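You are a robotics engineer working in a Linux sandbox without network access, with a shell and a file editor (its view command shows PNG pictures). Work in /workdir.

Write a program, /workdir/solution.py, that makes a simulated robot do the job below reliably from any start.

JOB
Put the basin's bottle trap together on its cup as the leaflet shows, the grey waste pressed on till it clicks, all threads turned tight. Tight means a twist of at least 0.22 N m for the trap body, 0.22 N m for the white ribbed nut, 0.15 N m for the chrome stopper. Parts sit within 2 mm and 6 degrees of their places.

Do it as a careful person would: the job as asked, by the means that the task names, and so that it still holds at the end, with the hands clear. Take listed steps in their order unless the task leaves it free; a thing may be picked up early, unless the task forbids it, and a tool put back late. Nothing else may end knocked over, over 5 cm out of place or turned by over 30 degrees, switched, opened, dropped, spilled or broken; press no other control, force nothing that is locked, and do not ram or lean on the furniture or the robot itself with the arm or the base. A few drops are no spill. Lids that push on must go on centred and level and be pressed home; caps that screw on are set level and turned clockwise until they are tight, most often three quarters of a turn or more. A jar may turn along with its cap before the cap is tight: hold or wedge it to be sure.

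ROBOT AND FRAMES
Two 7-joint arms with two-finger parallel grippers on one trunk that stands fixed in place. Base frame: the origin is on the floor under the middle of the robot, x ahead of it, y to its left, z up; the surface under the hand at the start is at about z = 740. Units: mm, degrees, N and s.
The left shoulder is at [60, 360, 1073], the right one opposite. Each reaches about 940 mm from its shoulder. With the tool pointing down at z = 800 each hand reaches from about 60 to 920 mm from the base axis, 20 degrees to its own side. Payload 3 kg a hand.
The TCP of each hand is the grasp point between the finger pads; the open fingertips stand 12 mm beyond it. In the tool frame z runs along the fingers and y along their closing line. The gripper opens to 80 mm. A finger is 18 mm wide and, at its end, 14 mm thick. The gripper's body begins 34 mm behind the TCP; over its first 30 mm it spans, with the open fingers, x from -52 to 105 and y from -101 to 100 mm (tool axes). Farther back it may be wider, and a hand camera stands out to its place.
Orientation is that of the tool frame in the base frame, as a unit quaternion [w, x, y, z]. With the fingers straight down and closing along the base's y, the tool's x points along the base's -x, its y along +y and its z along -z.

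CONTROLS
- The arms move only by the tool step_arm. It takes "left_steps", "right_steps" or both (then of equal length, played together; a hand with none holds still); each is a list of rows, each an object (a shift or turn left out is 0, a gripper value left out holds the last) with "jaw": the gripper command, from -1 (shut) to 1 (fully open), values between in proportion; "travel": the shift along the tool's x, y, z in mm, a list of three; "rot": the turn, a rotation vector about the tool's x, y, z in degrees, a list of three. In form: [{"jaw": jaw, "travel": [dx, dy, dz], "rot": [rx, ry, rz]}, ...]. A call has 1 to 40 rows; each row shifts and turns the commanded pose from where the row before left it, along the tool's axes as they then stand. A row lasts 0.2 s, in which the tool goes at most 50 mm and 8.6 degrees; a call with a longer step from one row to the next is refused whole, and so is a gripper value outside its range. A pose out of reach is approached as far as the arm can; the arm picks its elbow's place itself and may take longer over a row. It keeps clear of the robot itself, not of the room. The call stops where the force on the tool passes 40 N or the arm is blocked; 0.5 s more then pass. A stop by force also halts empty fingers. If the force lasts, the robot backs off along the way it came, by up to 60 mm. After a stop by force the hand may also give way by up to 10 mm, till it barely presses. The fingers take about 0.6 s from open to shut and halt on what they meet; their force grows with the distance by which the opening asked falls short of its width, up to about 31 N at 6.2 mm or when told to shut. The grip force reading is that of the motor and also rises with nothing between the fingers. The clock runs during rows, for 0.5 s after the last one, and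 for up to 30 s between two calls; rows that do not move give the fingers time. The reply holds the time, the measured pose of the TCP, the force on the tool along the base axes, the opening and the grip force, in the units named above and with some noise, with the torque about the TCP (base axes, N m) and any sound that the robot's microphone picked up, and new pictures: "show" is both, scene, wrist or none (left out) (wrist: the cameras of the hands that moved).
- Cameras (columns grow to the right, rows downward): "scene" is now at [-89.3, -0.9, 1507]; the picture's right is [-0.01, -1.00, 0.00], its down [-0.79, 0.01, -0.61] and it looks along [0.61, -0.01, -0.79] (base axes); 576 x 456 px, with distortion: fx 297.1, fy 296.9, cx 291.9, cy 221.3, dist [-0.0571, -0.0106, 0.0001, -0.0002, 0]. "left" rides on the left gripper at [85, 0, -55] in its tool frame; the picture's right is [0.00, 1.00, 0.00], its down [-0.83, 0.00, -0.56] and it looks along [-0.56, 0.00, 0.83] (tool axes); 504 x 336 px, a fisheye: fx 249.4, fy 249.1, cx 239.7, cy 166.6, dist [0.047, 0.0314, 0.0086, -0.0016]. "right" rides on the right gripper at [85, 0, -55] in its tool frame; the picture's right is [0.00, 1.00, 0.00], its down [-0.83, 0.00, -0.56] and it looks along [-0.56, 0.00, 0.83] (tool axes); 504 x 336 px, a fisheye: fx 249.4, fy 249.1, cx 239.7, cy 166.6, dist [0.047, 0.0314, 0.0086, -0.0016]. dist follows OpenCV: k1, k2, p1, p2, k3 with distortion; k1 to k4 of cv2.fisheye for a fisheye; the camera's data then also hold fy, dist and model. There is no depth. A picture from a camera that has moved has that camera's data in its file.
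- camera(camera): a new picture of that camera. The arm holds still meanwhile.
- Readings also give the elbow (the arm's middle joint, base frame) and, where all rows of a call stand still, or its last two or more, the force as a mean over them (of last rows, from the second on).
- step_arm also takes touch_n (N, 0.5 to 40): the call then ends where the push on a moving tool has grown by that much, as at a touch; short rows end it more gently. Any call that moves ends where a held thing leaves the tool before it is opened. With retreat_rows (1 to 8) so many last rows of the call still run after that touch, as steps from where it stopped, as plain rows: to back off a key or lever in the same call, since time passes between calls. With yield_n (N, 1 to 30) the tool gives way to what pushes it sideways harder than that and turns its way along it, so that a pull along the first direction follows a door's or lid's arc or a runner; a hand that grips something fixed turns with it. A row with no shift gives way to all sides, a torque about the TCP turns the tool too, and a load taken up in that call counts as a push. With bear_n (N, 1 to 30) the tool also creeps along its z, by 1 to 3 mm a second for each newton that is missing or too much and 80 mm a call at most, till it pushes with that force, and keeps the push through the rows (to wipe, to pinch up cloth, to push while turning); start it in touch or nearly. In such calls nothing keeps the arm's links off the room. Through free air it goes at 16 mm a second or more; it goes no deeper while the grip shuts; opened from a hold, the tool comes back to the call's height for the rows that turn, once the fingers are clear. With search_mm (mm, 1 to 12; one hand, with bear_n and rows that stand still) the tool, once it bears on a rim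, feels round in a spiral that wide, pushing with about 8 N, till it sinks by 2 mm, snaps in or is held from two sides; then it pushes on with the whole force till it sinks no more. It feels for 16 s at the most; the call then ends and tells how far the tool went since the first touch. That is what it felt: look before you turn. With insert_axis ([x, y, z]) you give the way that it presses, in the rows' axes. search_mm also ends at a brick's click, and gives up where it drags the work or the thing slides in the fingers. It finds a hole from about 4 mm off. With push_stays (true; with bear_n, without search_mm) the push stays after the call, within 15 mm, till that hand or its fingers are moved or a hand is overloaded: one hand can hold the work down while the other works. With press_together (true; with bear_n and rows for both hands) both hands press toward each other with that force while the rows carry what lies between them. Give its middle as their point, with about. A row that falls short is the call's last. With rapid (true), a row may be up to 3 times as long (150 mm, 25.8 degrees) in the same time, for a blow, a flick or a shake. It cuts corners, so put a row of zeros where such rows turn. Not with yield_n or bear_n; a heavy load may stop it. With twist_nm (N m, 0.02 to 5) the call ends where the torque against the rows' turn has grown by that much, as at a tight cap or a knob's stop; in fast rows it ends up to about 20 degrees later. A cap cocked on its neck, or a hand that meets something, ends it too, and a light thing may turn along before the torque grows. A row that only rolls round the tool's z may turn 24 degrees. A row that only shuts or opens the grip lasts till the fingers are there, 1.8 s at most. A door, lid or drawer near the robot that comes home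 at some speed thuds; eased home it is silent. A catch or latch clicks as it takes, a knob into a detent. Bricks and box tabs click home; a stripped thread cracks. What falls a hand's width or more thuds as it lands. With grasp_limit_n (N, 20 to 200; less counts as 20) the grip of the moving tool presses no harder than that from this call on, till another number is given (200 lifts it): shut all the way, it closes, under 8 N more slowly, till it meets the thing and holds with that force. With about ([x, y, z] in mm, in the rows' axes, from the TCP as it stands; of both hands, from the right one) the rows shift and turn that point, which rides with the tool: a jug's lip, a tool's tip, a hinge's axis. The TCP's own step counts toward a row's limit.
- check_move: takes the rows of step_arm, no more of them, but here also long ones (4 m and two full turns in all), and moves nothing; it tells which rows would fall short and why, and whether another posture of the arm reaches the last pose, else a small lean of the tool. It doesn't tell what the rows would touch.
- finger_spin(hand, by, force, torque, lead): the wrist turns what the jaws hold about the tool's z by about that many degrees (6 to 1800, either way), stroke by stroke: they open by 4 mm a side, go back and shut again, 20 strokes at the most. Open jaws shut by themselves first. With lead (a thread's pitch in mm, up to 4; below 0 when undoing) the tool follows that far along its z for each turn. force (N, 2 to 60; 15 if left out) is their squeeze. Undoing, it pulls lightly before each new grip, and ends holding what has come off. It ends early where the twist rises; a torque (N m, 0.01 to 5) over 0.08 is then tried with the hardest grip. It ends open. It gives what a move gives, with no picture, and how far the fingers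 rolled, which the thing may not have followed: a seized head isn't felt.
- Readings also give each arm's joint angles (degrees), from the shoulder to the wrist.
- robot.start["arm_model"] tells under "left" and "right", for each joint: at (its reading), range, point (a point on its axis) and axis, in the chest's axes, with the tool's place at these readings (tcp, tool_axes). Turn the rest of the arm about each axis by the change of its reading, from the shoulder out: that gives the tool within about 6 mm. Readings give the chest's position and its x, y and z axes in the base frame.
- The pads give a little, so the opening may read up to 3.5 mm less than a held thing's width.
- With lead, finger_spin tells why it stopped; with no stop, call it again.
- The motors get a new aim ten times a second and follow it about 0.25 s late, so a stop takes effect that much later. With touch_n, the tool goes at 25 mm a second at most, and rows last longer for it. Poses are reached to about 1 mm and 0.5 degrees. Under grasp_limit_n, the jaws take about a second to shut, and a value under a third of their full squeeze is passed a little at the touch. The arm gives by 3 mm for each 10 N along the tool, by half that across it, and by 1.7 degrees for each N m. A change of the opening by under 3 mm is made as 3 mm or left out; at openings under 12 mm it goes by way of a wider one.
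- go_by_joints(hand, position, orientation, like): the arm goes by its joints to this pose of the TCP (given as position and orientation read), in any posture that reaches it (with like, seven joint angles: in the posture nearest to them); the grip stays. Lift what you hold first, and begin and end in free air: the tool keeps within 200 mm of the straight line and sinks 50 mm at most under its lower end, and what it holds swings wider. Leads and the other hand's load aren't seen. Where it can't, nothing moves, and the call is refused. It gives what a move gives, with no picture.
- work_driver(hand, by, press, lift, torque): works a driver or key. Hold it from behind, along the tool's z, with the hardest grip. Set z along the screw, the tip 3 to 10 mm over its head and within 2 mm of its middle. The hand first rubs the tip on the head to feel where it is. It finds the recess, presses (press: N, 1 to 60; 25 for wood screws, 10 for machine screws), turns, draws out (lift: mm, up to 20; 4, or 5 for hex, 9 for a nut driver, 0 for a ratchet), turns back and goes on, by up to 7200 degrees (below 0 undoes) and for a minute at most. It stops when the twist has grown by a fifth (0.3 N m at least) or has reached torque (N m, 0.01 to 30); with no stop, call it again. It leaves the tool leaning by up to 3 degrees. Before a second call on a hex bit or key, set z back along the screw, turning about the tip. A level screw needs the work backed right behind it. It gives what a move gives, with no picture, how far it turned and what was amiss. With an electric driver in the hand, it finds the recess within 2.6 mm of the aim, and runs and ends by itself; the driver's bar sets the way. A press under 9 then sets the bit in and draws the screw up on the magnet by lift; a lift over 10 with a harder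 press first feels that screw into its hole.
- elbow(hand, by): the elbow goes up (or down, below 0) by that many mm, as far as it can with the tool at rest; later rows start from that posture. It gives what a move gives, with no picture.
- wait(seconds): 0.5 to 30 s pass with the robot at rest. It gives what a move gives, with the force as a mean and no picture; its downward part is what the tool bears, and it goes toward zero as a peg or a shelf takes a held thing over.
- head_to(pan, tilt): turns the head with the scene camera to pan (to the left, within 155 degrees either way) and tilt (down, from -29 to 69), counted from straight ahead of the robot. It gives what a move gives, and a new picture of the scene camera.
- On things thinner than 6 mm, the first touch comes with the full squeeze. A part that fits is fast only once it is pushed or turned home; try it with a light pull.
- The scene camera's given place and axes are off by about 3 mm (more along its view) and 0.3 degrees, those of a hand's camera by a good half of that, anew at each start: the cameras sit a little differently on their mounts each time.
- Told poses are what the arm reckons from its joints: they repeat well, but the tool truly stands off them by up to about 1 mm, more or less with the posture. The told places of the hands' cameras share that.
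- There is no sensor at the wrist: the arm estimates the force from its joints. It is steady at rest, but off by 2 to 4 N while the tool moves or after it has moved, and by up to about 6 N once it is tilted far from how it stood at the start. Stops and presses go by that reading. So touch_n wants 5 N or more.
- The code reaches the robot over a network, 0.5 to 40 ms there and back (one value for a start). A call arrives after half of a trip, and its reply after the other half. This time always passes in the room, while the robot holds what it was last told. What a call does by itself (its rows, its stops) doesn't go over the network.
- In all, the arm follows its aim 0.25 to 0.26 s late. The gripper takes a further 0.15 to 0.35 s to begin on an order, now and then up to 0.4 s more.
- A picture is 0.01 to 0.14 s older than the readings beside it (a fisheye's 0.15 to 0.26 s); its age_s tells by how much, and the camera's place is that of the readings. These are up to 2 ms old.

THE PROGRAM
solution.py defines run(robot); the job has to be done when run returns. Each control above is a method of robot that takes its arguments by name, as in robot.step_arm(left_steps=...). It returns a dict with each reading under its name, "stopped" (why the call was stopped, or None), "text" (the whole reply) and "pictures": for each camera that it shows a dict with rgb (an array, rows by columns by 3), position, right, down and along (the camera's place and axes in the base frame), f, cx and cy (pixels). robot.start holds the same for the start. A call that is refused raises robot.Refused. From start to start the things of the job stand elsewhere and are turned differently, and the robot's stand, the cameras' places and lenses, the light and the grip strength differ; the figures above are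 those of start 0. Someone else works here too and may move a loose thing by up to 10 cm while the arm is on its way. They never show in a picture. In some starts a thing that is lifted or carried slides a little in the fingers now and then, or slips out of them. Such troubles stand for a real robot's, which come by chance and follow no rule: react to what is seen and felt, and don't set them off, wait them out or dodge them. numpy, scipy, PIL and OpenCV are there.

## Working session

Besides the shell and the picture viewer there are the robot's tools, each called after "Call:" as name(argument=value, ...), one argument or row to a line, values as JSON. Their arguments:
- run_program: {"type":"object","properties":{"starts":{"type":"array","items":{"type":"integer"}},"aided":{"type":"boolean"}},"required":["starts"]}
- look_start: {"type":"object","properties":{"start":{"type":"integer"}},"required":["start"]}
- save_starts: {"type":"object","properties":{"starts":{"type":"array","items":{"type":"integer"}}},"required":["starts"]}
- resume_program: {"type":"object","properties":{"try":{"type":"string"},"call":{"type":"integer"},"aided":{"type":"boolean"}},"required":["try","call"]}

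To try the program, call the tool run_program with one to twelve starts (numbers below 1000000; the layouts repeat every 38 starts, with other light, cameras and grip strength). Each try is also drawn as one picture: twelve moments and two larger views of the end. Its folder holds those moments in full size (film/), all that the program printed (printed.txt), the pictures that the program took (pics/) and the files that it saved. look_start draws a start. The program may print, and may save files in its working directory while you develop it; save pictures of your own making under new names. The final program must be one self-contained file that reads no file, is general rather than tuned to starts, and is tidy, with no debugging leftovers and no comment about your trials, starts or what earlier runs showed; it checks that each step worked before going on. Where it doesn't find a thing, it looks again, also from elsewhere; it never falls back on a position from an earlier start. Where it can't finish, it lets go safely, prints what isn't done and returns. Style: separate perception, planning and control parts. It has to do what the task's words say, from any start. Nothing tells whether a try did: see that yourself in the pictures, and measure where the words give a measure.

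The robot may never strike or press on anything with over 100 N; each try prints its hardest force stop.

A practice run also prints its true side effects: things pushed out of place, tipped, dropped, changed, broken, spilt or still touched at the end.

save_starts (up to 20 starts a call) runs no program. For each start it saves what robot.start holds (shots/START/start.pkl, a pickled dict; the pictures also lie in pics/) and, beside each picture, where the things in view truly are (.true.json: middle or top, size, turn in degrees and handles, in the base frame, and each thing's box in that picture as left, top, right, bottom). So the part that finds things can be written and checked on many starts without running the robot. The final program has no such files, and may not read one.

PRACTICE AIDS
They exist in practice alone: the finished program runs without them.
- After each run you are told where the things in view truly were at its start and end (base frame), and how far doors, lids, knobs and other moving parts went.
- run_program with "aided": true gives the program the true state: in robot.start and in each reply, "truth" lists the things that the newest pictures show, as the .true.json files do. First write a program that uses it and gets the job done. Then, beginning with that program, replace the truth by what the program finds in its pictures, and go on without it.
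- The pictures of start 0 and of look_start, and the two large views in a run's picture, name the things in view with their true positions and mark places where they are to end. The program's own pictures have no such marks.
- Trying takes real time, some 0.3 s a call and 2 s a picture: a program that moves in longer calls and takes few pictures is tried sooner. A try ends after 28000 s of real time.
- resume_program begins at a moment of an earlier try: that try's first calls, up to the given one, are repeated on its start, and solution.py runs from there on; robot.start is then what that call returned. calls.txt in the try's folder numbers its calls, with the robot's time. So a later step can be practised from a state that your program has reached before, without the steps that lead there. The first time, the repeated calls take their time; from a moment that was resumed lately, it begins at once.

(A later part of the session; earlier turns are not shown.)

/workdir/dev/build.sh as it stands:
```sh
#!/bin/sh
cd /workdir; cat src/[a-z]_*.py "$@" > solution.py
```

```bash
cd /workdir; cat src/d_control.py; cat dev/survey.py; cat dev/data.py; cat /tmp/p.py; ls dev dev/ref
```

```text
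# ======================================================================
# Control
# ======================================================================

class Rig:
    """The robot and its newest readings."""

    def __init__(self, robot):
        self.robot = robot
        self.readings = dict(robot.start)
        self.world = World()
        chest = shift(*robot.start['chest position'])
        chest[:3, :3] = np.array(robot.start['chest axes']).T
        self.hands = [Hand(self, side, Kinematics(robot.start['arm_model'][side], chest))
                      for side in ('left', 'right')]

    def call(self, control, **arguments):
        try:
            reply = getattr(self.robot, control)(**arguments)
        except self.robot.Refused as refusal:
            raise Trouble(f'{control} was refused: {refusal}') from refusal
        self.readings.update(reply)
        return reply

    def other(self, hand):
        return self.hands[hand is self.hands[0]]

    def call_on(self, hand):
        """Gets the other arm out of this one's way."""
        self.other(hand).park()
        self.world.idle_arm = self.other(hand).bulk()

    def look_ahead(self):
        """A picture of the table from the head."""
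        return View(self.call('head_to', pan=0, tilt=46)['pictures']['scene'])


class Hand:
    """One arm with its gripper and its camera."""

    def __init__(self, rig, side, kinematics):
        self.rig, self.side, self.kinematics = rig, side, kinematics
        self.mount = find_mount(rig.robot.start['pictures'][side])
        self.load = None          # the held Thing, with its pose in the tool frame
        self.parked = False

    def reading(self, name):
        return np.array(self.rig.readings[f'{self.side}_{name}'], float)

    @property
    def pose(self):
        pose = shift(*self.reading('position'))
        pose[:3, :3] = Rotation.from_quat(np.roll(self.reading('orientation'), -1)).as_matrix()
        return pose

    @property
    def joints(self):
        return self.reading('joint angles')

    @property
    def gap(self):
        return float(self.reading('finger_gap'))

    def balls(self):
        """Balls in the tool frame that cover the hand and what it holds."""
        balls = hand_balls(self.gap)
        if self.load is None:
            return balls
        hull = carry(self.load.pose, self.load.shape.hull)
        return np.vstack([balls, np.c_[hull, np.ones(len(hull))]])

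    def bulk(self):
        """A few big balls in the base frame that cover the hand and the forearm."""
        middles, radii = self.kinematics.arm_balls(self.joints[None])
        hand = carry(self.pose, np.array([[0, 0, -70.0], [0, 0, -180]]))
        return np.c_[np.vstack([middles[0], hand]), np.r_[radii, 115, 75]]

    def play(self, rows, **options):
        """Runs rows of step_arm, up to the first stop."""
        self.parked = False
        for first in range(0, len(rows), 40):
            reply = self.rig.call('step_arm', **{f'{self.side}_steps': rows[first:first + 40]}, **options)
            if reply['stopped']:
                break
        return reply

    def rows_to(self, target, stride, swivel=7.0):
        """Rows that lead straight from the present pose to the target."""
        change = inverse(self.pose) @ target
        twist = Rotation.from_matrix(change[:3, :3]).as_rotvec()
        count = int(np.ceil(max(norm(change[:3, 3]) / stride, np.degrees(norm(twist)) / swivel, 1)))
        return [{'travel': (change[:3, 3] @ cv2.Rodrigues(twist * row / count)[0] / count).tolist(),
                 'rot': np.degrees(twist / count).tolist()} for row in range(count)]

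    def move(self, target, stride=35.0, within=None):
        """Goes straight to a pose through free air; `within` (mm) asks for corrections at the end."""
        for _ in range(4):
            reply = self.play(self.rows_to(target, stride))
            if reply['stopped']:
                raise Trouble(f"the {self.side} hand was stopped: {reply['stopped']}")
            off = norm(self.pose[:3, 3] - target[:3, 3])
            if within is None or off < within:
                break
        if off > 6:
            raise Trouble(f'the {self.side} hand fell {off:.0f} mm short')

    def travel(self, goal, joints):
        """Goes to a pose anywhere, round and over what is in the way."""
        route = plan_route(self.rig.world, self, goal, joints)
        if route is None:
            raise Trouble(f'no free way for the {self.side} hand')
        rise, end, end_joints = route
        if rise is not None:
            self.move(rise)
        self.parked = False
        reply = self.rig.call('go_by_joints', hand=self.side, position=end[:3, 3].tolist(),
                              orientation=np.roll(Rotation.from_matrix(end[:3, :3]).as_quat(), 1).tolist(),
                              like=end_joints.tolist())
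        if reply['stopped']:
            raise Trouble(f"the {self.side} hand was stopped: {reply['stopped']}")
        if norm(self.pose[:3, 3] - goal[:3, 3]) > 3:
            self.move(goal)

    def park(self):
        """Goes up and to its own side, out of the other arm's way."""
        if not self.parked:
            self.rig.world.idle_arm = self.rig.other(self).bulk()
            self.travel(*plan_rest(self.rig.world, self))
            self.parked = True

    def set_gap(self, gap, limit=200):
        return self.play([{'jaw': float(np.clip(gap / 40 - 1, -1, 1))}], grasp_limit_n=limit)

    def look(self):
        """A picture from this hand's camera, with the arm at rest."""
        picture = self.play([{}], show='wrist')['pictures'][self.side]
        return View(picture, self.pose, self.mount, self.gap)

import pickle
SHORT={'trap cup':'cup','red seal':'seal','trap body':'body','chrome pipe':'pipe','blue washer':'washer','white ribbed nut':'nut','grey waste':'waste','black gasket':'gasket','chrome strainer':'strainer','chrome stopper':'stopper','trap parts board':'board','trap leaflet':'leaflet'}
def run(robot):
    rig=Rig(robot); W=rig.world; T={}; data=[]
    def up():
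        for t in rig.readings.get('truth') or []: T[SHORT.get(t['name'],t['name'])]=t
    def keep(tag,view,hand=None):
        up()
        pic=dict(view.picture); pic['rgb']=cv2.imencode('.png',pic['rgb'])[1]
        data.append(dict(tag=tag,pic=pic,side=hand and hand.side,tool=hand and hand.pose,gap=hand and hand.gap,truth=dict(T),
                         seen=[SHORT.get(t['name'],t['name']) for t in rig.readings.get('truth') or []]))
    up()
    for h in rig.hands:
        data.append(dict(tag='start',pic={**robot.start['pictures'][h.side],'rgb':cv2.imencode('.png',robot.start['pictures'][h.side]['rgb'])[1]},side=h.side,tool=h.pose,gap=h.gap,truth=dict(T),seen=[]))
    v=[View(robot.start['pictures']['scene'])]; W.board=find_board(v); W.wall=find_wall(v,W.board)
    for h in rig.hands: h.park()
    v=[rig.look_ahead()]; keep('scene',v[0])
    W.board=find_board(v); W.wall=find_wall(v,W.board); W.leaflet=find_leaflet(v,W.board); print('wall',W.wall)
    def world():
        for n in SHAPES:
            if n in T:
                t=T[n]; r=np.hypot(*t['size'][:2])/2*0.75 if t['tilt']<10 else max(t['size'])/2+8
                W.things[n]=Thing(round_shape([(0,r,0,t['foot_top_z'][1]-740)],[]),shift(*t['centre'][:2],740))
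    world()
    for h,sg in zip(rig.hands,(1,-1)):
        rig.call_on(h)
        for y in (330,210,90,-30):
            tgt=carry(W.board,np.array([[15,sg*y,0.]]))[0]
            p=plan_look(W,h,tgt,300,elevations=(72,),headings=[heading_of(W.board[:3,0])-sg*90])
            if p is None: print('no overview',h.side,y); continue
            try: h.travel(*p[:2])
            except Trouble as e: print(e); continue
            keep('over',h.look(),h)
    world()
    left=[n for n in SHAPES if n in T]
    for h,sg in zip(rig.hands,(1,-1)):
        rig.call_on(h)
        for n in sorted([n for n in left if sg*T[n]['centre'][1]>=0],key=lambda n:-sg*T[n]['centre'][1]):
            prev=None
            for k in range(2):
                p=plan_look(W,h,np.array(T[n]['centre'],float),200 if n in('body','pipe') else 175,elevations=(75,60,48),unlike=prev)
                if p is None: print('no look',n); break
                try: h.travel(*p[:2])
                except Trouble as e: print(n,e); continue
                prev=(h.pose@h.mount)[:3,3]
                keep(n,h.look(),h); world()
    pickle.dump(data,open('survey.pkl','wb'))
    print('pictures',len(data),'time',rig.readings['time'])
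import pickle,glob,cv2,numpy as np
def survey(s):
    f=sorted(glob.glob(f'/workdir/runs/*_start{s}/survey.pkl'))[-1]
    D=pickle.load(open(f,'rb'))
    for d in D: d['pic']['rgb']=cv2.imdecode(d['pic']['rgb'],1)
    return D
def have(): return sorted({int(f.split('_start')[1].split('/')[0]) for f in glob.glob('/workdir/runs/*/survey.pkl')})
def sheet(ims,cols,out='/workdir/v.png'):
    h=max(i.shape[0] for i in ims);w=max(i.shape[1] for i in ims)
    M=np.zeros(((len(ims)+cols-1)//cols*h,cols*w,3),np.uint8)
    for k,i in enumerate(ims): M[k//cols*h:k//cols*h+i.shape[0],k%cols*w:k%cols*w+i.shape[1]]=i
    cv2.imwrite(out,M[:,:,::-1])
def label(im,t,c=(255,255,0)):
    im=np.ascontiguousarray(im); cv2.putText(im,t,(3,12),0,0.42,c,1); return im
def views_of(s,G,tags=None):
    D=survey(s); mounts={d['side']:G['find_mount'](d['pic']) for d in D[:2]}
    out=[]
    for d in D[2:]:
        if tags and d['tag'] not in tags: continue
        v=G['View'](d['pic'],d['tool'],mounts[d['side']],d['gap']) if d['side'] else G['View'](d['pic'])
        v.d=d; out.append(v)
    return out
def tile(v,centre,pts=None,half=50,scale=4,text='',col=(255,0,0),gamma=0.7):
    c=np.round(v.project(np.array(centre,float))).astype(int)
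    im=cv2.getRectSubPix(np.ascontiguousarray(v.rgb),(2*half+1,2*half+1),(float(np.clip(c[0],0,503)),float(np.clip(c[1],0,335))))
    c=np.clip(c,0,[503,335])
    im=cv2.resize((255*(im/255.)**gamma).astype(np.uint8),None,fx=scale,fy=scale,interpolation=cv2.INTER_CUBIC)
    if pts is not None:
        for q in pts: cv2.circle(im,tuple(int(x) for x in np.round((q-c+half+0.5)*scale-0.5)),1,col,-1)
    return label(im[::-1,::-1],text)
import sys,time,pickle; sys.path.insert(0,'dev')
exec(open('solution.py').read())
from data import *
class R: pass
boards=pickle.load(open('dev/ref/boards.pkl','rb'))
def setup(s):
    r=R(); r.start=pickle.load(open(f'shots/{s}/start.pkl','rb')); rig=Rig(r); W=rig.world
    V=views_of(s,globals(),['scene']); W.board=boards[s]; W.leaflet=find_leaflet(V,W.board); W.wall=find_wall(V,W.board)
    F=pickle.load(open(f'dev/ref/fine{s}.pkl','rb')); W.things={n:Thing(SHAPES[n],F[n][1]) for n in F}
    W.rails=[Thing(RAILS,shift(*W.things[n].pose[:2,3],BOARD_Z)) for n in ON_RAILS]
    return rig,W
def put(h,pose,q,gap):
    h.rig.readings.update({f'{h.side}_position':pose[:3,3],f'{h.side}_orientation':np.roll(Rotation.from_matrix(pose[:3,:3]).as_quat(),1),f'{h.side}_joint angles':q,f'{h.side}_finger_gap':gap})
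for s in map(int,sys.argv[1:]):
    rig,W=setup(s); out=f'{s}'; t0=time.time(); rng=np.random.default_rng(s)
    for n in PARTS:
        if n not in W.things: out+=f' | {n} UNKNOWN'; continue
        for k in range(4):
            plans=[(p,h) for h in rig.hands if (p:=plan_pick(W,h,n))]
            if not plans: out+=f' | {n} NOPICK t{tilt_of(W.things[n].pose):.0f}'; break
            (c,g,q),h=min(plans,key=lambda x:x[0][0]); tool=W.things[n].pose@g; sl=lean_of(g)
            if sl>1 or c>9: out+=f' | {n} {h.side[0]} c{c:.0f} sl{sl:.0f} ln{lean_of(tool):.0f}'
            h.load=Thing(SHAPES[n],inverse(g)); put(h,tool,q,PARTS[n].width); th=W.things.pop(n)
            if sl<1 and n!='cup': break
            sp=plan_work_spots(W,rig.hands) if n=='cup' else plan_spare_spots(W,n,th.middle)
            p=plan_set_down(W,h,n,*sp)
            if p is None: out+=' NOSET'; break
            W.things[n]=Thing(SHAPES[n],p[0]@h.load.pose)
            if n=='cup': out+=f' spot {p[0][:2,3].round()} room {elbow_room(W,W.things[n].pose[None,:3,3],["cup"])[0]:.0f}'; break
        h.load=None
        if n=='cup': continue
        W.things.pop(n,None); tr=W.things['cup']; tr.shape=tr.shape.topped(SHAPES[n],PARTS[n].seat)
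        try: tool,q=plan_over(W,h,tr.pose@shift(z=PARTS[n].seat+20),grip_pose(n),True)
        except Trouble: out+=f' | {n} NOOVER'; continue
        if PARTS[n].pitch:
            tr.pose=tr.pose@turn(Z,rng.uniform(0,360)); put(h,tool,q,60)
            p=plan_hold(W,h,rig.other(h),n)
            out+=f' | {n} NOHOLD' if p is None else f' H[{p[1]} z{p[2][2,3]-750-p[1]:.0f} {"up" if p[2][2,0]>0 else "dn"}]'
    print(f'{time.time()-t0:.0f}s',out,flush=True)
dev:
build.sh
crop.py
data.py
e1.py
e10.py
e11.py
e12.py
e13.py
e14.py
e15.py
e16.py
e17.py
e18.py
e19.py
e2.py
e20.py
e21.py
e22.py
e23.py
e24.py
e25.py
e3.py
e4.py
e5.py
e6.py
e7.py
e8.py
e9.py
kin0.py
layouts.py
lib0.py
lib1.py
measure.py
mont.py
ref
survey.py
vis0.py

dev/ref:
a.py
b.py
boards.pkl
c.py
fine0.pkl
fine1.pkl
fine10.pkl
fine11.pkl
fine12.pkl
fine13.pkl
fine14.pkl
fine15.pkl
fine16.pkl
fine17.pkl
fine18.pkl
fine19.pkl
fine2.pkl
fine20.pkl
fine21.pkl
fine22.pkl
fine23.pkl
fine24.pkl
fine25.pkl
fine26.pkl
fine27.pkl
fine28.pkl
fine29.pkl
fine3.pkl
fine30.pkl
fine31.pkl
fine32.pkl
fine33.pkl
fine34.pkl
fine35.pkl
fine36.pkl
fine37.pkl
fine4.pkl
fine5.pkl
fine6.pkl
fine7.pkl
fine8.pkl
fine9.pkl
rough0.pkl
rough1.pkl
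rough10.pkl
rough11.pkl
rough12.pkl
rough13.pkl
rough14.pkl
rough15.pkl
rough16.pkl
rough17.pkl
rough18.pkl
rough19.pkl
rough2.pkl
rough20.pkl
rough21.pkl
rough22.pkl
rough23.pkl
rough24.pkl
rough25.pkl
rough26.pkl
rough27.pkl
rough28.pkl
rough29.pkl
rough3.pkl
rough30.pkl
rough31.pkl
rough32.pkl
rough33.pkl
rough34.pkl
rough35.pkl
rough36.pkl
rough37.pkl
rough4.pkl
rough5.pkl
rough6.pkl
rough7.pkl
rough8.pkl
rough9.pkl
```

```bash
cd /workdir; cat dev/lib1.py | head -150; echo ------; cat dev/e25.py; ls runs | head -60
```

```text
import numpy as np, cv2, pickle, json
from scipy.spatial.transform import Rotation as Rot
def q2R(q): return Rot.from_quat([q[1],q[2],q[3],q[0]]).as_matrix()
def R2q(R):
    x,y,z,w=Rot.from_matrix(R).as_quat(); return [float(w),float(x),float(y),float(z)]
DOWN=np.diag([-1.,1.,-1.])
def Rz(a): return Rot.from_euler('z',a,degrees=True).as_matrix()
def Ry(a): return Rot.from_euler('y',a,degrees=True).as_matrix()
def Rx(a): return Rot.from_euler('x',a,degrees=True).as_matrix()
A=lambda *v: np.array(v,float)
class Bot:
    def __init__(s,robot):
        s.r=robot; s.last={}; s.n=0; s.truth={}; s.up(robot.start); s.cmd={}
        if 'left_position' not in s.last: s.up(robot.wait(seconds=0.5))
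        for h in('left','right'): s.sync(h)
    def sync(s,h): s.cmd[h]=s.pose(h)
    def up(s,rep):
        s.last={**s.last,**rep}
        for t in rep.get('truth') or []: s.truth[t['name']]=t
        return rep
    def pose(s,h): return np.array(s.last[h+'_position'],float),q2R(s.last[h+'_orientation'])
    def rows(s,h,p,R,step=45,astep=8,jaw=None):
        p0,R0=s.cmd[h]
        rv=Rot.from_matrix(R0.T@R).as_rotvec(degrees=True)
        n=int(max(1,np.ceil(np.linalg.norm(p-p0)/step),np.ceil(np.linalg.norm(rv)/astep)))
        rows=[];Rc=R0
        for i in range(n):
            row={'travel':[float(v) for v in Rc.T@(p-p0)/n],'rot':[float(v) for v in rv/n]}
            if jaw is not None: row['jaw']=jaw/40-1
            rows.append(row); Rc=Rc@Rot.from_rotvec(rv/n,degrees=True).as_matrix()
        return rows
    def move(s,h,p,R=None,step=45,astep=8,jaw=None,free=True,**kw):
        p=np.array(p,float); R=s.cmd[h][1] if R is None else R
        rows=s.rows(h,p,R,step,astep,jaw)
        for i in range(0,len(rows),40):
            rep=s.up(s.r.step_arm(**{h+'_steps':rows[i:i+40]},**kw))
            if rep['stopped']: print('STOPPED',rep['stopped']); s.sync(h); return rep
        s.cmd[h]=(p,R)
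        e=np.linalg.norm(s.pose(h)[0]-p); ea=np.degrees(Rot.from_matrix(s.pose(h)[1].T@R).magnitude())
        if free and (e>1.5 or ea>1): print('OFF',round(e,1),round(ea,1),s.extra()); s.sync(h)
        if 'bear_n' in kw: s.sync(h)
        return rep
    def extra(s):
        return ' | '.join(l for l in s.last['text'].split('\n') if not l.startswith(('left_','right_','time','chest','head','truth')))
    def by(s,h,d,**kw): return s.move(h,s.cmd[h][0]+np.array(d,float),None,**kw)
    def raw(s,h,rows,**kw):
        rep=s.up(s.r.step_arm(**{h+'_steps':rows},**kw)); s.sync(h); return rep
    def jaw(s,h,gap,n=1,**kw):
        return s.up(s.r.step_arm(**{h+'_steps':[{'jaw':float(np.clip(gap/40-1,-1,1))}]*n},**kw))
    def snap(s,cam,tag=''):
        rep=s.up(s.r.camera(camera=cam)); pic=rep['pictures'][cam]
        s.n+=1
        name=f'my_{s.n:02d}_{cam}_{tag}'
        cv2.imwrite(name+'.png',pic['rgb'][:,:,::-1])
        pickle.dump({'pic':pic,'truth':rep.get('truth'),'rep':{k:v for k,v in s.last.items() if k not in('pictures','truth')}},open(name+'.pkl','wb'))
        return pic
    def look(s,h,target,dist,yaw=0,pitch=90,tag='',roll=0):
        R=Rz(yaw)@Ry(pitch)@Rx(roll)@Ry(-55.7)@DOWN
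        along=R@np.array([-0.5635,0,0.8261])
        p=np.array(target,float)-along*dist-R@np.array([85,0,-55.])
        s.move(h,p,R)
        return s.snap(h,tag)
    def st(s,h,tag=''):
        l=s.last
        print(tag,h[0],'t',l['time'],l[h+'_position'],'F',l[h+'_ft_force'],'T',l[h+'_ft_torque'],'gap',l[h+'_finger_gap'],l[h+'_grip_force'],s.extra())
    def tr(s,*names):
        for n in names:
            t=[t for k,t in s.truth.items() if n in k][0]; print('   TRUE',n,t['centre'],'yaw',t['yaw'],'tilt',t['tilt'],t['foot_top_z'])
    def c(s,n): return np.array([t for k,t in s.truth.items() if n in k][0]['centre'],float)
------
def run(robot):
    b=Bot(robot); h='left'; o='right'
    def f(tag,*names):
        l=b.last; ex=[e[:50] for e in b.extra().split('|')[1:] if 'joints' not in e] ; b.snap('scene',tag); b.snap(o,tag); T=b.truth
        Y=lambda n:[t for k,t in T.items() if n in k][0]['yaw']
        print(tag,l[h+'_position'],'F',l[h+'_ft_force'],'Tz',l[h+'_ft_torque'][2],l[o+'_ft_torque'][2],'q7',l[h+'_joint angles'][6],ex,'cup',b.c('cup'),Y('cup'),' '.join('%s %d'%(n,(Y(n)-Y('cup'))%360) for n in ('body','nut','pipe')))
    f('start'); print(b.pose(h)[1].round(2), b.pose(o))
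    b.raw(h,[{}]*8,bear_n=1); b.jaw(h,62); b.raw(h,[{'rot':[0,0,-20]}]*5); b.move(h,b.c('nut')+[0,0,15],step=2); b.jaw(h,0); f('grip')
    b.by(h,[0,0,70],step=10); f('lifted'); print(b.pose(h)[1].round(2))
    c=b.c('cup')-[0,0,6]
    z=np.array([np.cos(np.radians(70))*np.cos(np.radians(8)),np.sin(np.radians(70))*np.cos(np.radians(8)),-np.sin(np.radians(8))])
    R=frame(z,[0,0,1]); b.jaw(o,80)
    b.by(o,[0,-80,0])
    goj(b,o,c-z*170+[0,0,60],R)
    b.move(o,c-z*100,step=20); f('pre')
    b.move(o,c-z*4,step=15); f('at'); b.st(o); b.jaw(o,0,grasp_limit_n=200); f('held'); b.st(o)
    for k in range(16):
        b.up(robot.step_arm(left_steps=[{'rot':[0,0,1]}]*3+[{}]*4)); f('turn')
002_start1
004_start0
005_start0
006_start0
007_start0
008_start0
009_start0
010_start0
011_start0
012_start0
013_start0
014_start0
015_start0
016_start0
017_start0
018_start0
019_start0
020_start0
021_start0
022_start0
023_start0
024_start0
025_start0
026_start0
027_start0
028_start0
029_start0
030_start0
031_start0
032_start0
032_start22
033_start12
033_start21
034_start22
034_start32
034_start36
034_start8
035_start1
035_start10
035_start11
035_start12
035_start13
035_start2
035_start3
035_start4
035_start5
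035_start6
035_start7
035_start9
036_start14
036_start15
036_start16
036_start17
036_start18
036_start19
036_start20
036_start21
036_start23
036_start24
036_start25
```

View /workdir/start0/pics/000_scene.png

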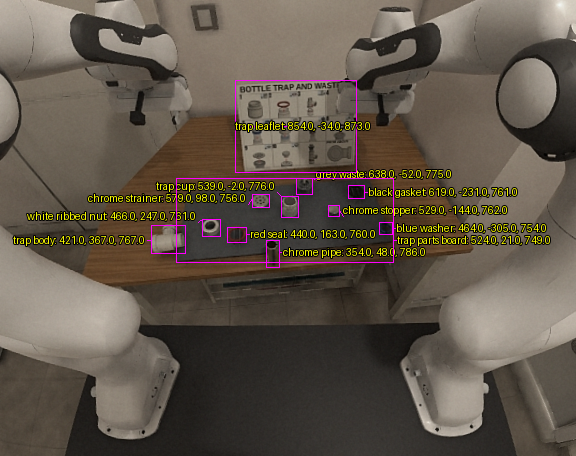

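```bash
cd /workdir; export OMP_NUM_THREADS=1 OPENBLAS_NUM_THREADS=1; sh dev/build.sh; cp /tmp/p.py dev/ref/p.py; (python /tmp/p.py $(seq 0 18) > /tmp/p1.txt 2>&1 &) ; python /tmp/p.py $(seq 19 37) > /tmp/p2.txt 2>&1; sleep 20; cat /tmp/p1.txt /tmp/p2.txt | cut -c1-330
```

```text
9s 0 spot [482.   6.] room 106 | body l c33 sl45 ln40 H[45 z25 up] H[45 z25 up] | strainer l c10 sl0 ln0 H[0 z167 dn]
8s 1 spot [686.  -1.] room 113 | body l c34 sl45 ln48 H[100 z25 up] H[45 z25 up] | waste NOPICK t15 H[0 z128 dn]
6s 2 spot [663.  -2.] room 107 | body NOPICK t98 H[45 z25 up] H[45 z25 up] H[0 z128 dn]
6s 3 spot [478.   4.] room 124 | body NOPICK t93 H[45 z18 up] H[45 z50 up] H[0 z167 dn]
11s 4 spot [563. -58.] room 96 | body l c34 sl45 ln48 H[45 z25 up] H[45 z50 up] | stopper l c26 sl15 ln15 | stopper l c26 sl15 ln15 | stopper l c26 sl15 ln15 | stopper l c26 sl15 ln15 H[0 z167 dn]
6s 5 spot [709. -36.] room 93 | body r c34 sl45 ln48 H[45 z25 up] H[45 z25 up] | strainer NOPICK t31 H[0 z128 dn]
7s 6 spot [699.   0.] room 128 | body NOPICK t93 H[45 z25 up] | washer r c26 sl22 ln6 H[45 z66 dn] H[0 z128 dn]
8s 7 spot [581. -64.] room 98 | body l c34 sl45 ln45 H[45 z25 up] H[45 z66 dn] H[0 z128 dn]
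8s 8 spot [495. 128.] room 98 | body l c34 sl45 ln47 H[45 z25 up] H[45 z50 up] H[0 z128 dn]
7s 9 spot [562.   1.] room 111 | body l c34 sl45 ln48 H[45 z18 up] H[45 z25 up] H[0 z128 dn]
9s 10 spot [555.  -4.] room 105 | body NOPICK t102 H[45 z25 up] H[45 z85 dn] | stopper r c25 sl8 ln7 H[0 z127 up]
11s 11 spot [511. 100.] room 98 | body l c34 sl45 ln48 H[45 z25 up] H[45 z25 up] | stopper r c26 sl15 ln15 | stopper r c26 sl15 ln15 | stopper r c26 sl15 ln15 | stopper r c26 sl15 ln15 H[0 z167 dn]
11s 12 spot [546.  86.] room 95 | body l c34 sl45 ln46 H[45 z25 up] H[45 z86 dn] | strainer r c26 sl15 ln15 | strainer r c26 sl15 ln15 | strainer r c26 sl15 ln15 | strainer r c26 sl15 ln15 H[0 z167 dn]
8s 13 spot [700. -24.] room 111 | body l c35 sl45 ln48 H[45 z25 up] | pipe l c25 sl8 ln7 H[45 z66 dn] H[0 z128 dn]
7s 14 spot [674.  49.] room 100 | body r c34 sl45 ln48 H[45 z18 up] H[45 z25 up] H[0 z128 dn]
9s 15 spot [538. -36.] room 107 | body l c32 sl38 ln45 H[45 z25 up] H[45 z66 dn] | strainer r c25 sl8 ln15 H[0 z167 dn]
7s 16 spot [748.  -0.] room 109 | body NOPICK t94 H[45 z25 up] | pipe NOPICK t0 H[45 z50 up] | stopper r c26 sl8 ln8 H[0 z128 dn]
6s 17 spot [684. -84.] room 98 | body NOPICK t93 H[45 z25 up] H[45 z25 up] H[0 z128 dn]
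7s 18 spot [621.  33.] room 100 | body l c34 sl45 ln47 H[45 z25 up] H[45 z86 dn] H[0 z128 dn]
7s 19 spot [616. -76.] room 99 | body l c33 sl45 ln44 H[45 z18 up] H[45 z25 up] H[0 z128 dn]
6s 20 spot [534. 106.] room 105 | body l c34 sl45 ln48 H[45 z25 up] H[45 z25 up] | stopper NOPICK t59 H[0 z128 dn]
9s 21 spot [ 563. -146.] room 99 | body NOPICK t93 H[45 z25 up] H[45 z25 up] | strainer r c26 sl15 ln15 | strainer r c26 sl15 ln15 | strainer r c26 sl15 ln15 | strainer r c26 sl15 ln15 H[0 z128 dn]
6s 22 spot [659.  -1.] room 124 | body NOPICK t104 H[45 z25 up] H[45 z86 dn] | waste NOPICK t138 H[0 z128 dn]
6s 23 spot [693. 103.] room 99 | body r c37 sl45 ln48 H[45 z25 up] H[45 z25 up] | waste NOPICK t138 H[0 z128 dn]
8s 24 spot [742.  -2.] room 79 | body r c37 sl45 ln43 H[45 z18 up] | washer r c26 sl22 ln2 H[45 z25 up] H[0 z128 dn]
8s 25 spot [503.   4.] room 109 | body r c34 sl45 ln48 H[45 z25 up] H[45 z25 up] | stopper l c25 sl8 ln8 NOSET H[0 z167 dn]
5s 26 spot [581.  -3.] room 116 | body NOPICK t105 H[45 z25 up] | washer r c26 sl15 ln10 H[45 z25 up] | waste NOPICK t138 | stopper l c25 sl8 ln8 H[0 z128 dn]
9s 27 spot [662.  36.] room 101 | body l c34 sl45 ln44 H[45 z25 up] | nut l c25 sl15 ln2 H[45 z86 dn] H[0 z128 dn]
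10s 28 spot [663.  79.] room 104 | body l c34 sl38 ln51 H[70 z18 up] H[45 z25 up] | stopper l c42 sl37 ln37 | stopper l c26 sl15 ln15 | stopper l c26 sl15 ln15 | stopper l c26 sl15 ln15 H[0 z128 dn]
11s 29 spot [537. -14.] room 89 | body l c34 sl45 ln48 H[45 z25 up] H[45 z66 dn] | strainer l c26 sl15 ln15 | strainer l c26 sl15 ln15 | strainer l c26 sl15 ln15 | strainer l c26 sl15 ln15 H[0 z128 dn]
6s 30 spot [643.  -8.] room 106 | body NOPICK t93 H[45 z25 up] H[45 z25 up] H[0 z128 dn]
7s 31 spot [600.   1.] room 105 | body l c33 sl38 ln44 H[45 z25 up] H[45 z25 up] H[0 z167 dn]
8s 32 spot [495.  -1.] room 111 | body l c34 sl45 ln48 H[45 z25 up] | pipe r c32 sl45 ln45 H[45 z25 up] H[0 z127 dn]
6s 33 spot [624. -40.] room 110 | body NOPICK t93 H[45 z25 up] H[45 z25 up] | stopper l c28 sl30 ln29 H[0 z128 dn]
7s 34 spot [618.  16.] room 106 | body r c34 sl45 ln48 H[70 z25 up] H[45 z25 up] H[0 z128 dn]
7s 35 spot [750.  -9.] room 111 | body r c34 sl45 ln48 H[45 z25 up] | pipe NOPICK t90 H[45 z25 up] H[0 z128 dn]
9s 36 spot [631.  86.] room 96 | body l c34 sl45 ln48 H[45 z25 up] H[45 z25 up] | stopper NOPICK t0 H[0 z127 up]
8s 37 spot [ 539. -189.] room 98 | body l c34 sl45 ln48 H[45 z25 up] H[45 z66 dn] | strainer r c28 sl37 ln12 H[0 z128 dn]
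```

```bash
cd /workdir; for f in 13 14 19 22 23; do echo "--- e$f"; cat dev/e$f.py | cut -c1-260; done; cat runs/031_start0/printed.txt | cut -c1-200 | tail -22
```

```text
--- e13
def run(robot):
    b=Bot(robot); h='right'; o='left'
    def f(tag,*names):
        l=b.last; ex=b.extra()[-90:] if 'stop' in b.extra() or 'ound' in b.extra() else ''; b.snap(o,tag)
        print(tag,l[h+'_position'],'F',l[h+'_ft_force'],'gap',l[h+'_finger_gap'],l[h+'_grip_force'],ex); b.tr(*names)
    cup=A(540,-4.3,750)
    b.move(h,cup+[0,0,220],DOWN,step=30); b.move(h,cup+[0,0,193],step=6); f('near','washer','pipe'); b.snap(h,'near')
    for k in range(4):
        b.by(h,[0,0,-3],step=1,free=False); f('d','washer')
    b.snap(h,'on')
    b.jaw(h,46); f('open','washer'); b.snap(h,'open')
--- e14
def run(robot):
    b=Bot(robot); h='right'; o='left'
    def f(tag,*names):
        l=b.last; ex=b.extra()[-90:] if 'stop' in b.extra() or 'ound' in b.extra() else ''; b.snap(o,tag)
        print(tag,l[h+'_position'],'F',l[h+'_ft_force'],'gap',l[h+'_finger_gap'],l[h+'_grip_force'],ex); b.tr(*names)
    cup=A(540,-4.3,750); p=A(464,-305,0); off=A(0,17.5,0)
    b.move(o,[540,250,1000]); b.look(o,cup+[0,0,130],300,yaw=-80,pitch=15,tag='side')
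    b.by(h,[0,-150,100])
    goj(b,h,p+off+[0,0,880],DOWN); b.jaw(h,15)
    b.move(h,p+off+[0,0,766],DOWN,step=25); b.jaw(h,0,grasp_limit_n=20); b.snap(h,'at'); f('shut','washer')
    b.move(h,p+off+[0,0,970],DOWN,step=30); b.snap(h,'lift'); b.tr('washer')
    d=b.pose(h)[0]-b.c('washer'); d[2]=0
    b.move(h,cup+d+[0,0,220],DOWN,step=30); b.move(h,cup+d+[0,0,193],step=6); f('near','washer','pipe'); b.snap(h,'near')
    for k in range(5):
        b.by(h,[0,0,-3],step=1,free=False); f('d','washer')
    b.snap(h,'on')
    b.jaw(h,15); f('open','washer'); b.by(h,[0,0,25]); b.snap(h,'open')
    b.move(h,cup+[0,0,200],jaw=33.5); b.move(h,cup+[0,0,192]); 
    for k in range(6):
        b.by(h,[0,0,-10],step=3,free=False); f('push','washer')
--- e19
def run(robot):
    b=Bot(robot); h='right'; o='left'
    def f(tag,*names):
        l=b.last; ex=b.extra().split('|',1)[1:] ; b.snap(o,tag); T=b.truth
        print(tag,l[h+'_position'],'F',l[h+'_ft_force'],'Tz',l[h+'_ft_torque'][2],'gap',l[h+'_finger_gap'],l[h+'_grip_force'],ex); b.tr(*names)
    cup=A(542,-2,750); p=A(619,-231,0); R=Rz(6)@DOWN
    b.jaw(h,66)
    b.move(h,p+[0,0,769.5],R,step=25); b.jaw(h,32,2); b.by(h,[0,0,20],step=5); b.snap(h,'g'); b.st(h); b.tr('gasket')
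    b.move(h,p+[0,0,990],step=15); b.snap(h,'lift'); b.tr('gasket')
    b.move(h,cup+[1,0,240],step=20); b.move(h,cup+[1,0,204],step=6); f('near','gasket','waste'); b.snap(h,'near')
    b.by(h,[0,0,-12],step=1,touch_n=5); f('touch','gasket')
    b.raw(h,[{}]*10,bear_n=8,search_mm=4); f('search','gasket','waste'); b.snap(h,'search')
    b.raw(h,[{}]*8,bear_n=1); b.jaw(h,66); b.sync(h); f('open','gasket'); b.by(h,[0,0,60]); b.snap(h,'open'); b.tr('gasket','waste')
    cup[:2]=b.c('waste')[:2]
    p=A(579,98,0); b.by(o,[0,150,50])
    b.move(h,p+[0,60,1020],Rz(-45)@DOWN,jaw=68)
    Rg=Rz(-90)@Ry(-15)@DOWN
    print(Rg)
    b.move(h,p+[0,60,1020],Rg)
    b.move(h,p+[0,0,761]-Rg[:,2]*120,step=25); b.move(h,p+[0,0,761],step=15); b.jaw(h,0,grasp_limit_n=200); b.snap(h,'at'); b.st(h); b.tr('strainer')
    b.by(h,-Rg[:,2]*120,step=25); b.move(h,p+[0,50,1020],step=30); b.move(h,cup+[0,0,260],Rz(60)@Rg,step=30); b.move(h,cup+[0,0,220],step=6); b.by(o,[0,-120,-50]); f('near','strainer','waste'); b.snap(h,'near')
    b.by(h,[0,0,-30],step=2,touch_n=6); f('touch','strainer')
    b.raw(h,[{}]*10,bear_n=10,search_mm=4); f('bear','strainer')
    b.raw(h,[{}]*8,bear_n=1); b.jaw(h,72); b.sync(h); b.by(h,[0,0,60]); f('off','strainer','gasket','waste'); b.snap(h,'off')
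--- e22
def run(robot):
    b=Bot(robot); h='right'; o='left'
    def f(tag,*names):
        l=b.last; ex=[e[:50] for e in b.extra().split('|')[1:] if 'joints' not in e] ; b.snap(o,tag); T=b.truth
        print(tag,l[h+'_position'],'F',l[h+'_ft_force'],'Tz',l[h+'_ft_torque'][2],'gap',l[h+'_finger_gap'],ex,' '.join('%s %s y%d t%d'%(n,b.c(n),[t for k,t in T.items() if n in k][0]['yaw'],[t for k,t in T.items() if n in k][0]['tilt']) for n in names))
    cup=A(542.3,-1.3,750)
    b.by(o,[0,100,30]); b.look(o,cup+[0,0,185],310,yaw=-80,pitch=20,tag='side')
    p=A(579,98,0); b.by(o,[0,150,50])
    b.move(h,p+[0,60,1020],Rz(-45)@DOWN,jaw=68)
    Rg=Rz(-90)@Ry(-15)@DOWN
    b.move(h,p+[0,60,1020],Rg)
    g=p+[0,2,765.5]
    b.move(h,g-Rg[:,2]*120,step=25); b.move(h,g,step=15); b.jaw(h,0,grasp_limit_n=200); b.snap(h,'at'); b.st(h); b.tr('strainer')
    b.by(h,-Rg[:,2]*120,step=25); b.move(h,p+[0,50,1020],step=30); b.move(h,cup+[0,0,260],Rz(60)@Rg,step=30); b.move(h,cup+[0,0,220],step=6); b.by(o,[0,-120,-50]); f('near','strainer','waste')
    b.by(h,[*(b.c('waste')-b.c('strainer'))[:2],0],step=1); b.snap(h,'near')
    b.by(h,[0,0,-30],step=2,touch_n=6); f('touch','strainer'); b.snap(h,'touch')
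    b.jaw(h,72); b.sync(h); b.by(h,[0,0,60]); f('off','strainer','gasket','waste'); b.snap(h,'off')
    cup[:2]=b.c('waste')[:2]; p=A(529.5,-144,0)
    b.move(h,p+[0,0,1010],Rz(75)@DOWN); b.jaw(h,52); b.move(h,p+[0,0,773],step=25); b.jaw(h,0); b.snap(h,'at'); b.st(h)
    b.move(h,p+[0,0,1010],step=30); b.move(h,cup+[0,0,260],Rz(75)@DOWN,step=30); b.move(h,cup+[0,0,233],step=6); f('near','stopper','waste'); b.snap(h,'near')
    b.by(h,[0,0,-30],step=2,touch_n=6); f('touch','stopper')
    for k in range(9):
        b.raw(h,[{'rot':[0,0,20]}]*13,bear_n=8); f('turn','stopper','cup','strainer')
        b.raw(h,[{}]*6,bear_n=1); b.jaw(h,48); b.raw(h,[{'rot':[0,0,-20]}]*13); f('open','stopper'); b.snap(h,'open')
        b.move(h,b.c('stopper')+[0,0,10],step=2,free=False); b.jaw(h,0)
--- e23
def run(robot):
    b=Bot(robot); h='right'; o='left'
    def f(tag,*names):
        l=b.last; ex=[e[:50] for e in b.extra().split('|')[1:] if 'joints' not in e] ; b.snap(o,tag); T=b.truth
        Y=lambda n:[t for k,t in T.items() if n in k][0]['yaw']
        print(tag,l[h+'_position'],'F',l[h+'_ft_force'],'Tz',l[h+'_ft_torque'][2],ex,'cup',b.c('cup'),Y('cup'),' '.join('%s %d'%(n,(Y(n)-Y('cup'))%360) for n in ('body','nut','pipe','waste','stopper')))
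    f('start')
    for F in (8,15,22,30):
        b.raw(h,[{}]*10,bear_n=F); f('still %d'%F)
        for k in range(3): b.raw(h,[{'rot':[0,0,3]}]*4+[{}]*3,bear_n=F); f('turn')
    b.raw(h,[{}]*8,bear_n=1); f('rel'); b.jaw(h,50); f('open'); b.sync(h); b.by(h,[0,0,80]); f('off'); b.tr('cup','seal','body','pipe','nut','waste','gasket','strainer','stopper')
OFF 1.6 0.3 right joints allow a turn about the tool's z of: [110.0, -220.0]
pre [540.9, -3.5, 961.8] F [-0.3, -1.2, -0.3] Tz -0.08 -0.3 q7 -63.3 [] cup [541.  -3. 846.] -5.0 body 126 nut 149 pipe 328
at [541.0, -3.4, 961.7] F [-0.3, -1.2, -0.5] Tz -0.1 -0.17 q7 -63.3 [] cup [541.  -3. 846.] -5.0 body 126 nut 149 pipe 328
 r t 339.0 [540.3, -7.9, 841.9] F [0.3, 1.0, -0.2] T [-0.1, -0.13, -0.17] gap 79.6 0.2 taken
held [540.9, -3.4, 961.7] F [-0.3, -1.3, -0.4] Tz -0.11 -0.16 q7 -63.3 [] cup [541.  -3. 846.] -5.0 body 126 nut 149 pipe 328
 r t 340.9 [540.1, -8.0, 841.8] F [0.2, 1.1, -0.2] T [-0.1, -0.16, -0.16] gap 52.8 30.6 taken
turn [541.1, -3.5, 961.8] F [0.4, -1.0, -0.4] Tz 0.19 -0.29 q7 -66.1 [] cup [541.  -4. 846.] -5.0 body 125 nut 146 pipe 328
turn [541.0, -3.3, 961.6] F [-0.4, -1.2, -0.8] Tz 0.24 -0.35 q7 -69.0 [] cup [541.  -3. 846.] -5.0 body 125 nut 142 pipe 327
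turn [541.1, -3.2, 961.9] F [0.6, -2.1, -2.1] Tz 0.28 -0.36 q7 -71.4 [] cup [541.  -3. 846.] -5.0 body 124 nut 140 pipe 326
turn [540.6, -3.7, 961.8] F [2.0, 0.5, -1.1] Tz 0.13 -0.52 q7 -74.2 [] cup [541.  -4. 846.] -5.0 body 123 nut 137 pipe 325
turn [541.1, -3.7, 961.9] F [0.4, -0.9, -1.7] Tz 0.34 -0.55 q7 -76.8 [] cup [541.  -4. 846.] -5.0 body 121 nut 134 pipe 324
turn [540.9, -3.6, 961.9] F [1.4, -0.8, -1.3] Tz 0.44 -0.56 q7 -79.8 [] cup [541.  -4. 846.] -5.0 body 120 nut 131 pipe 323
turn [540.8, -3.4, 961.7] F [1.0, 0.4, 0.3] Tz 0.42 -0.6 q7 -82.5 [] cup [541.  -4. 846.] -6.0 body 120 nut 130 pipe 323
turn [541.1, -3.2, 961.7] F [-0.1, -1.4, 0.6] Tz 0.27 -0.5 q7 -85.2 [] cup [541.  -4. 846.] -5.0 body 119 nut 128 pipe 322
turn [540.7, -3.6, 962.0] F [1.1, -0.6, -0.5] Tz 0.27 -0.39 q7 -87.9 [] cup [541.  -4. 846.] -5.0 body 119 nut 128 pipe 322
turn [540.9, -3.5, 961.9] F [0.7, -1.7, 0.3] Tz 0.31 -0.35 q7 -90.7 [] cup [541.  -3. 846.] -5.0 body 119 nut 128 pipe 322
turn [540.6, -3.3, 961.8] F [1.2, -0.5, 1.3] Tz 0.42 -0.66 q7 -92.9 [] cup [541.  -4. 846.] -6.0 body 120 nut 128 pipe 322
turn [541.1, -3.7, 961.8] F [-1.0, -0.1, 0.5] Tz 0.55 -0.77 q7 -95.6 [] cup [542.  -4. 846.] -6.0 body 118 nut 126 pipe 321
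turn [541.1, -3.3, 961.8] F [-0.4, -0.2, 1.1] Tz 0.56 -0.84 q7 -98.4 [] cup [541.  -4. 846.] -6.0 body 117 nut 123 pipe 320
turn [541.0, -3.7, 961.7] F [-0.6, -2.2, 0.1] Tz 0.66 -0.87 q7 -101.5 [] cup [541.  -4. 846.] -8.0 body 117 nut 122 pipe 319
turn [540.9, -3.7, 961.9] F [0.5, -1.5, -1.2] Tz 0.62 -0.88 q7 -103.7 [] cup [541.  -5. 846.] -8.0 body 116 nut 120 pipe 318
turn [541.1, -3.4, 961.6] F [1.1, -0.9, 0.7] Tz 0.75 -1.04 q7 -106.5 [] cup [541.  -5. 846.] -8.0 body 115 nut 119 pipe 318
```

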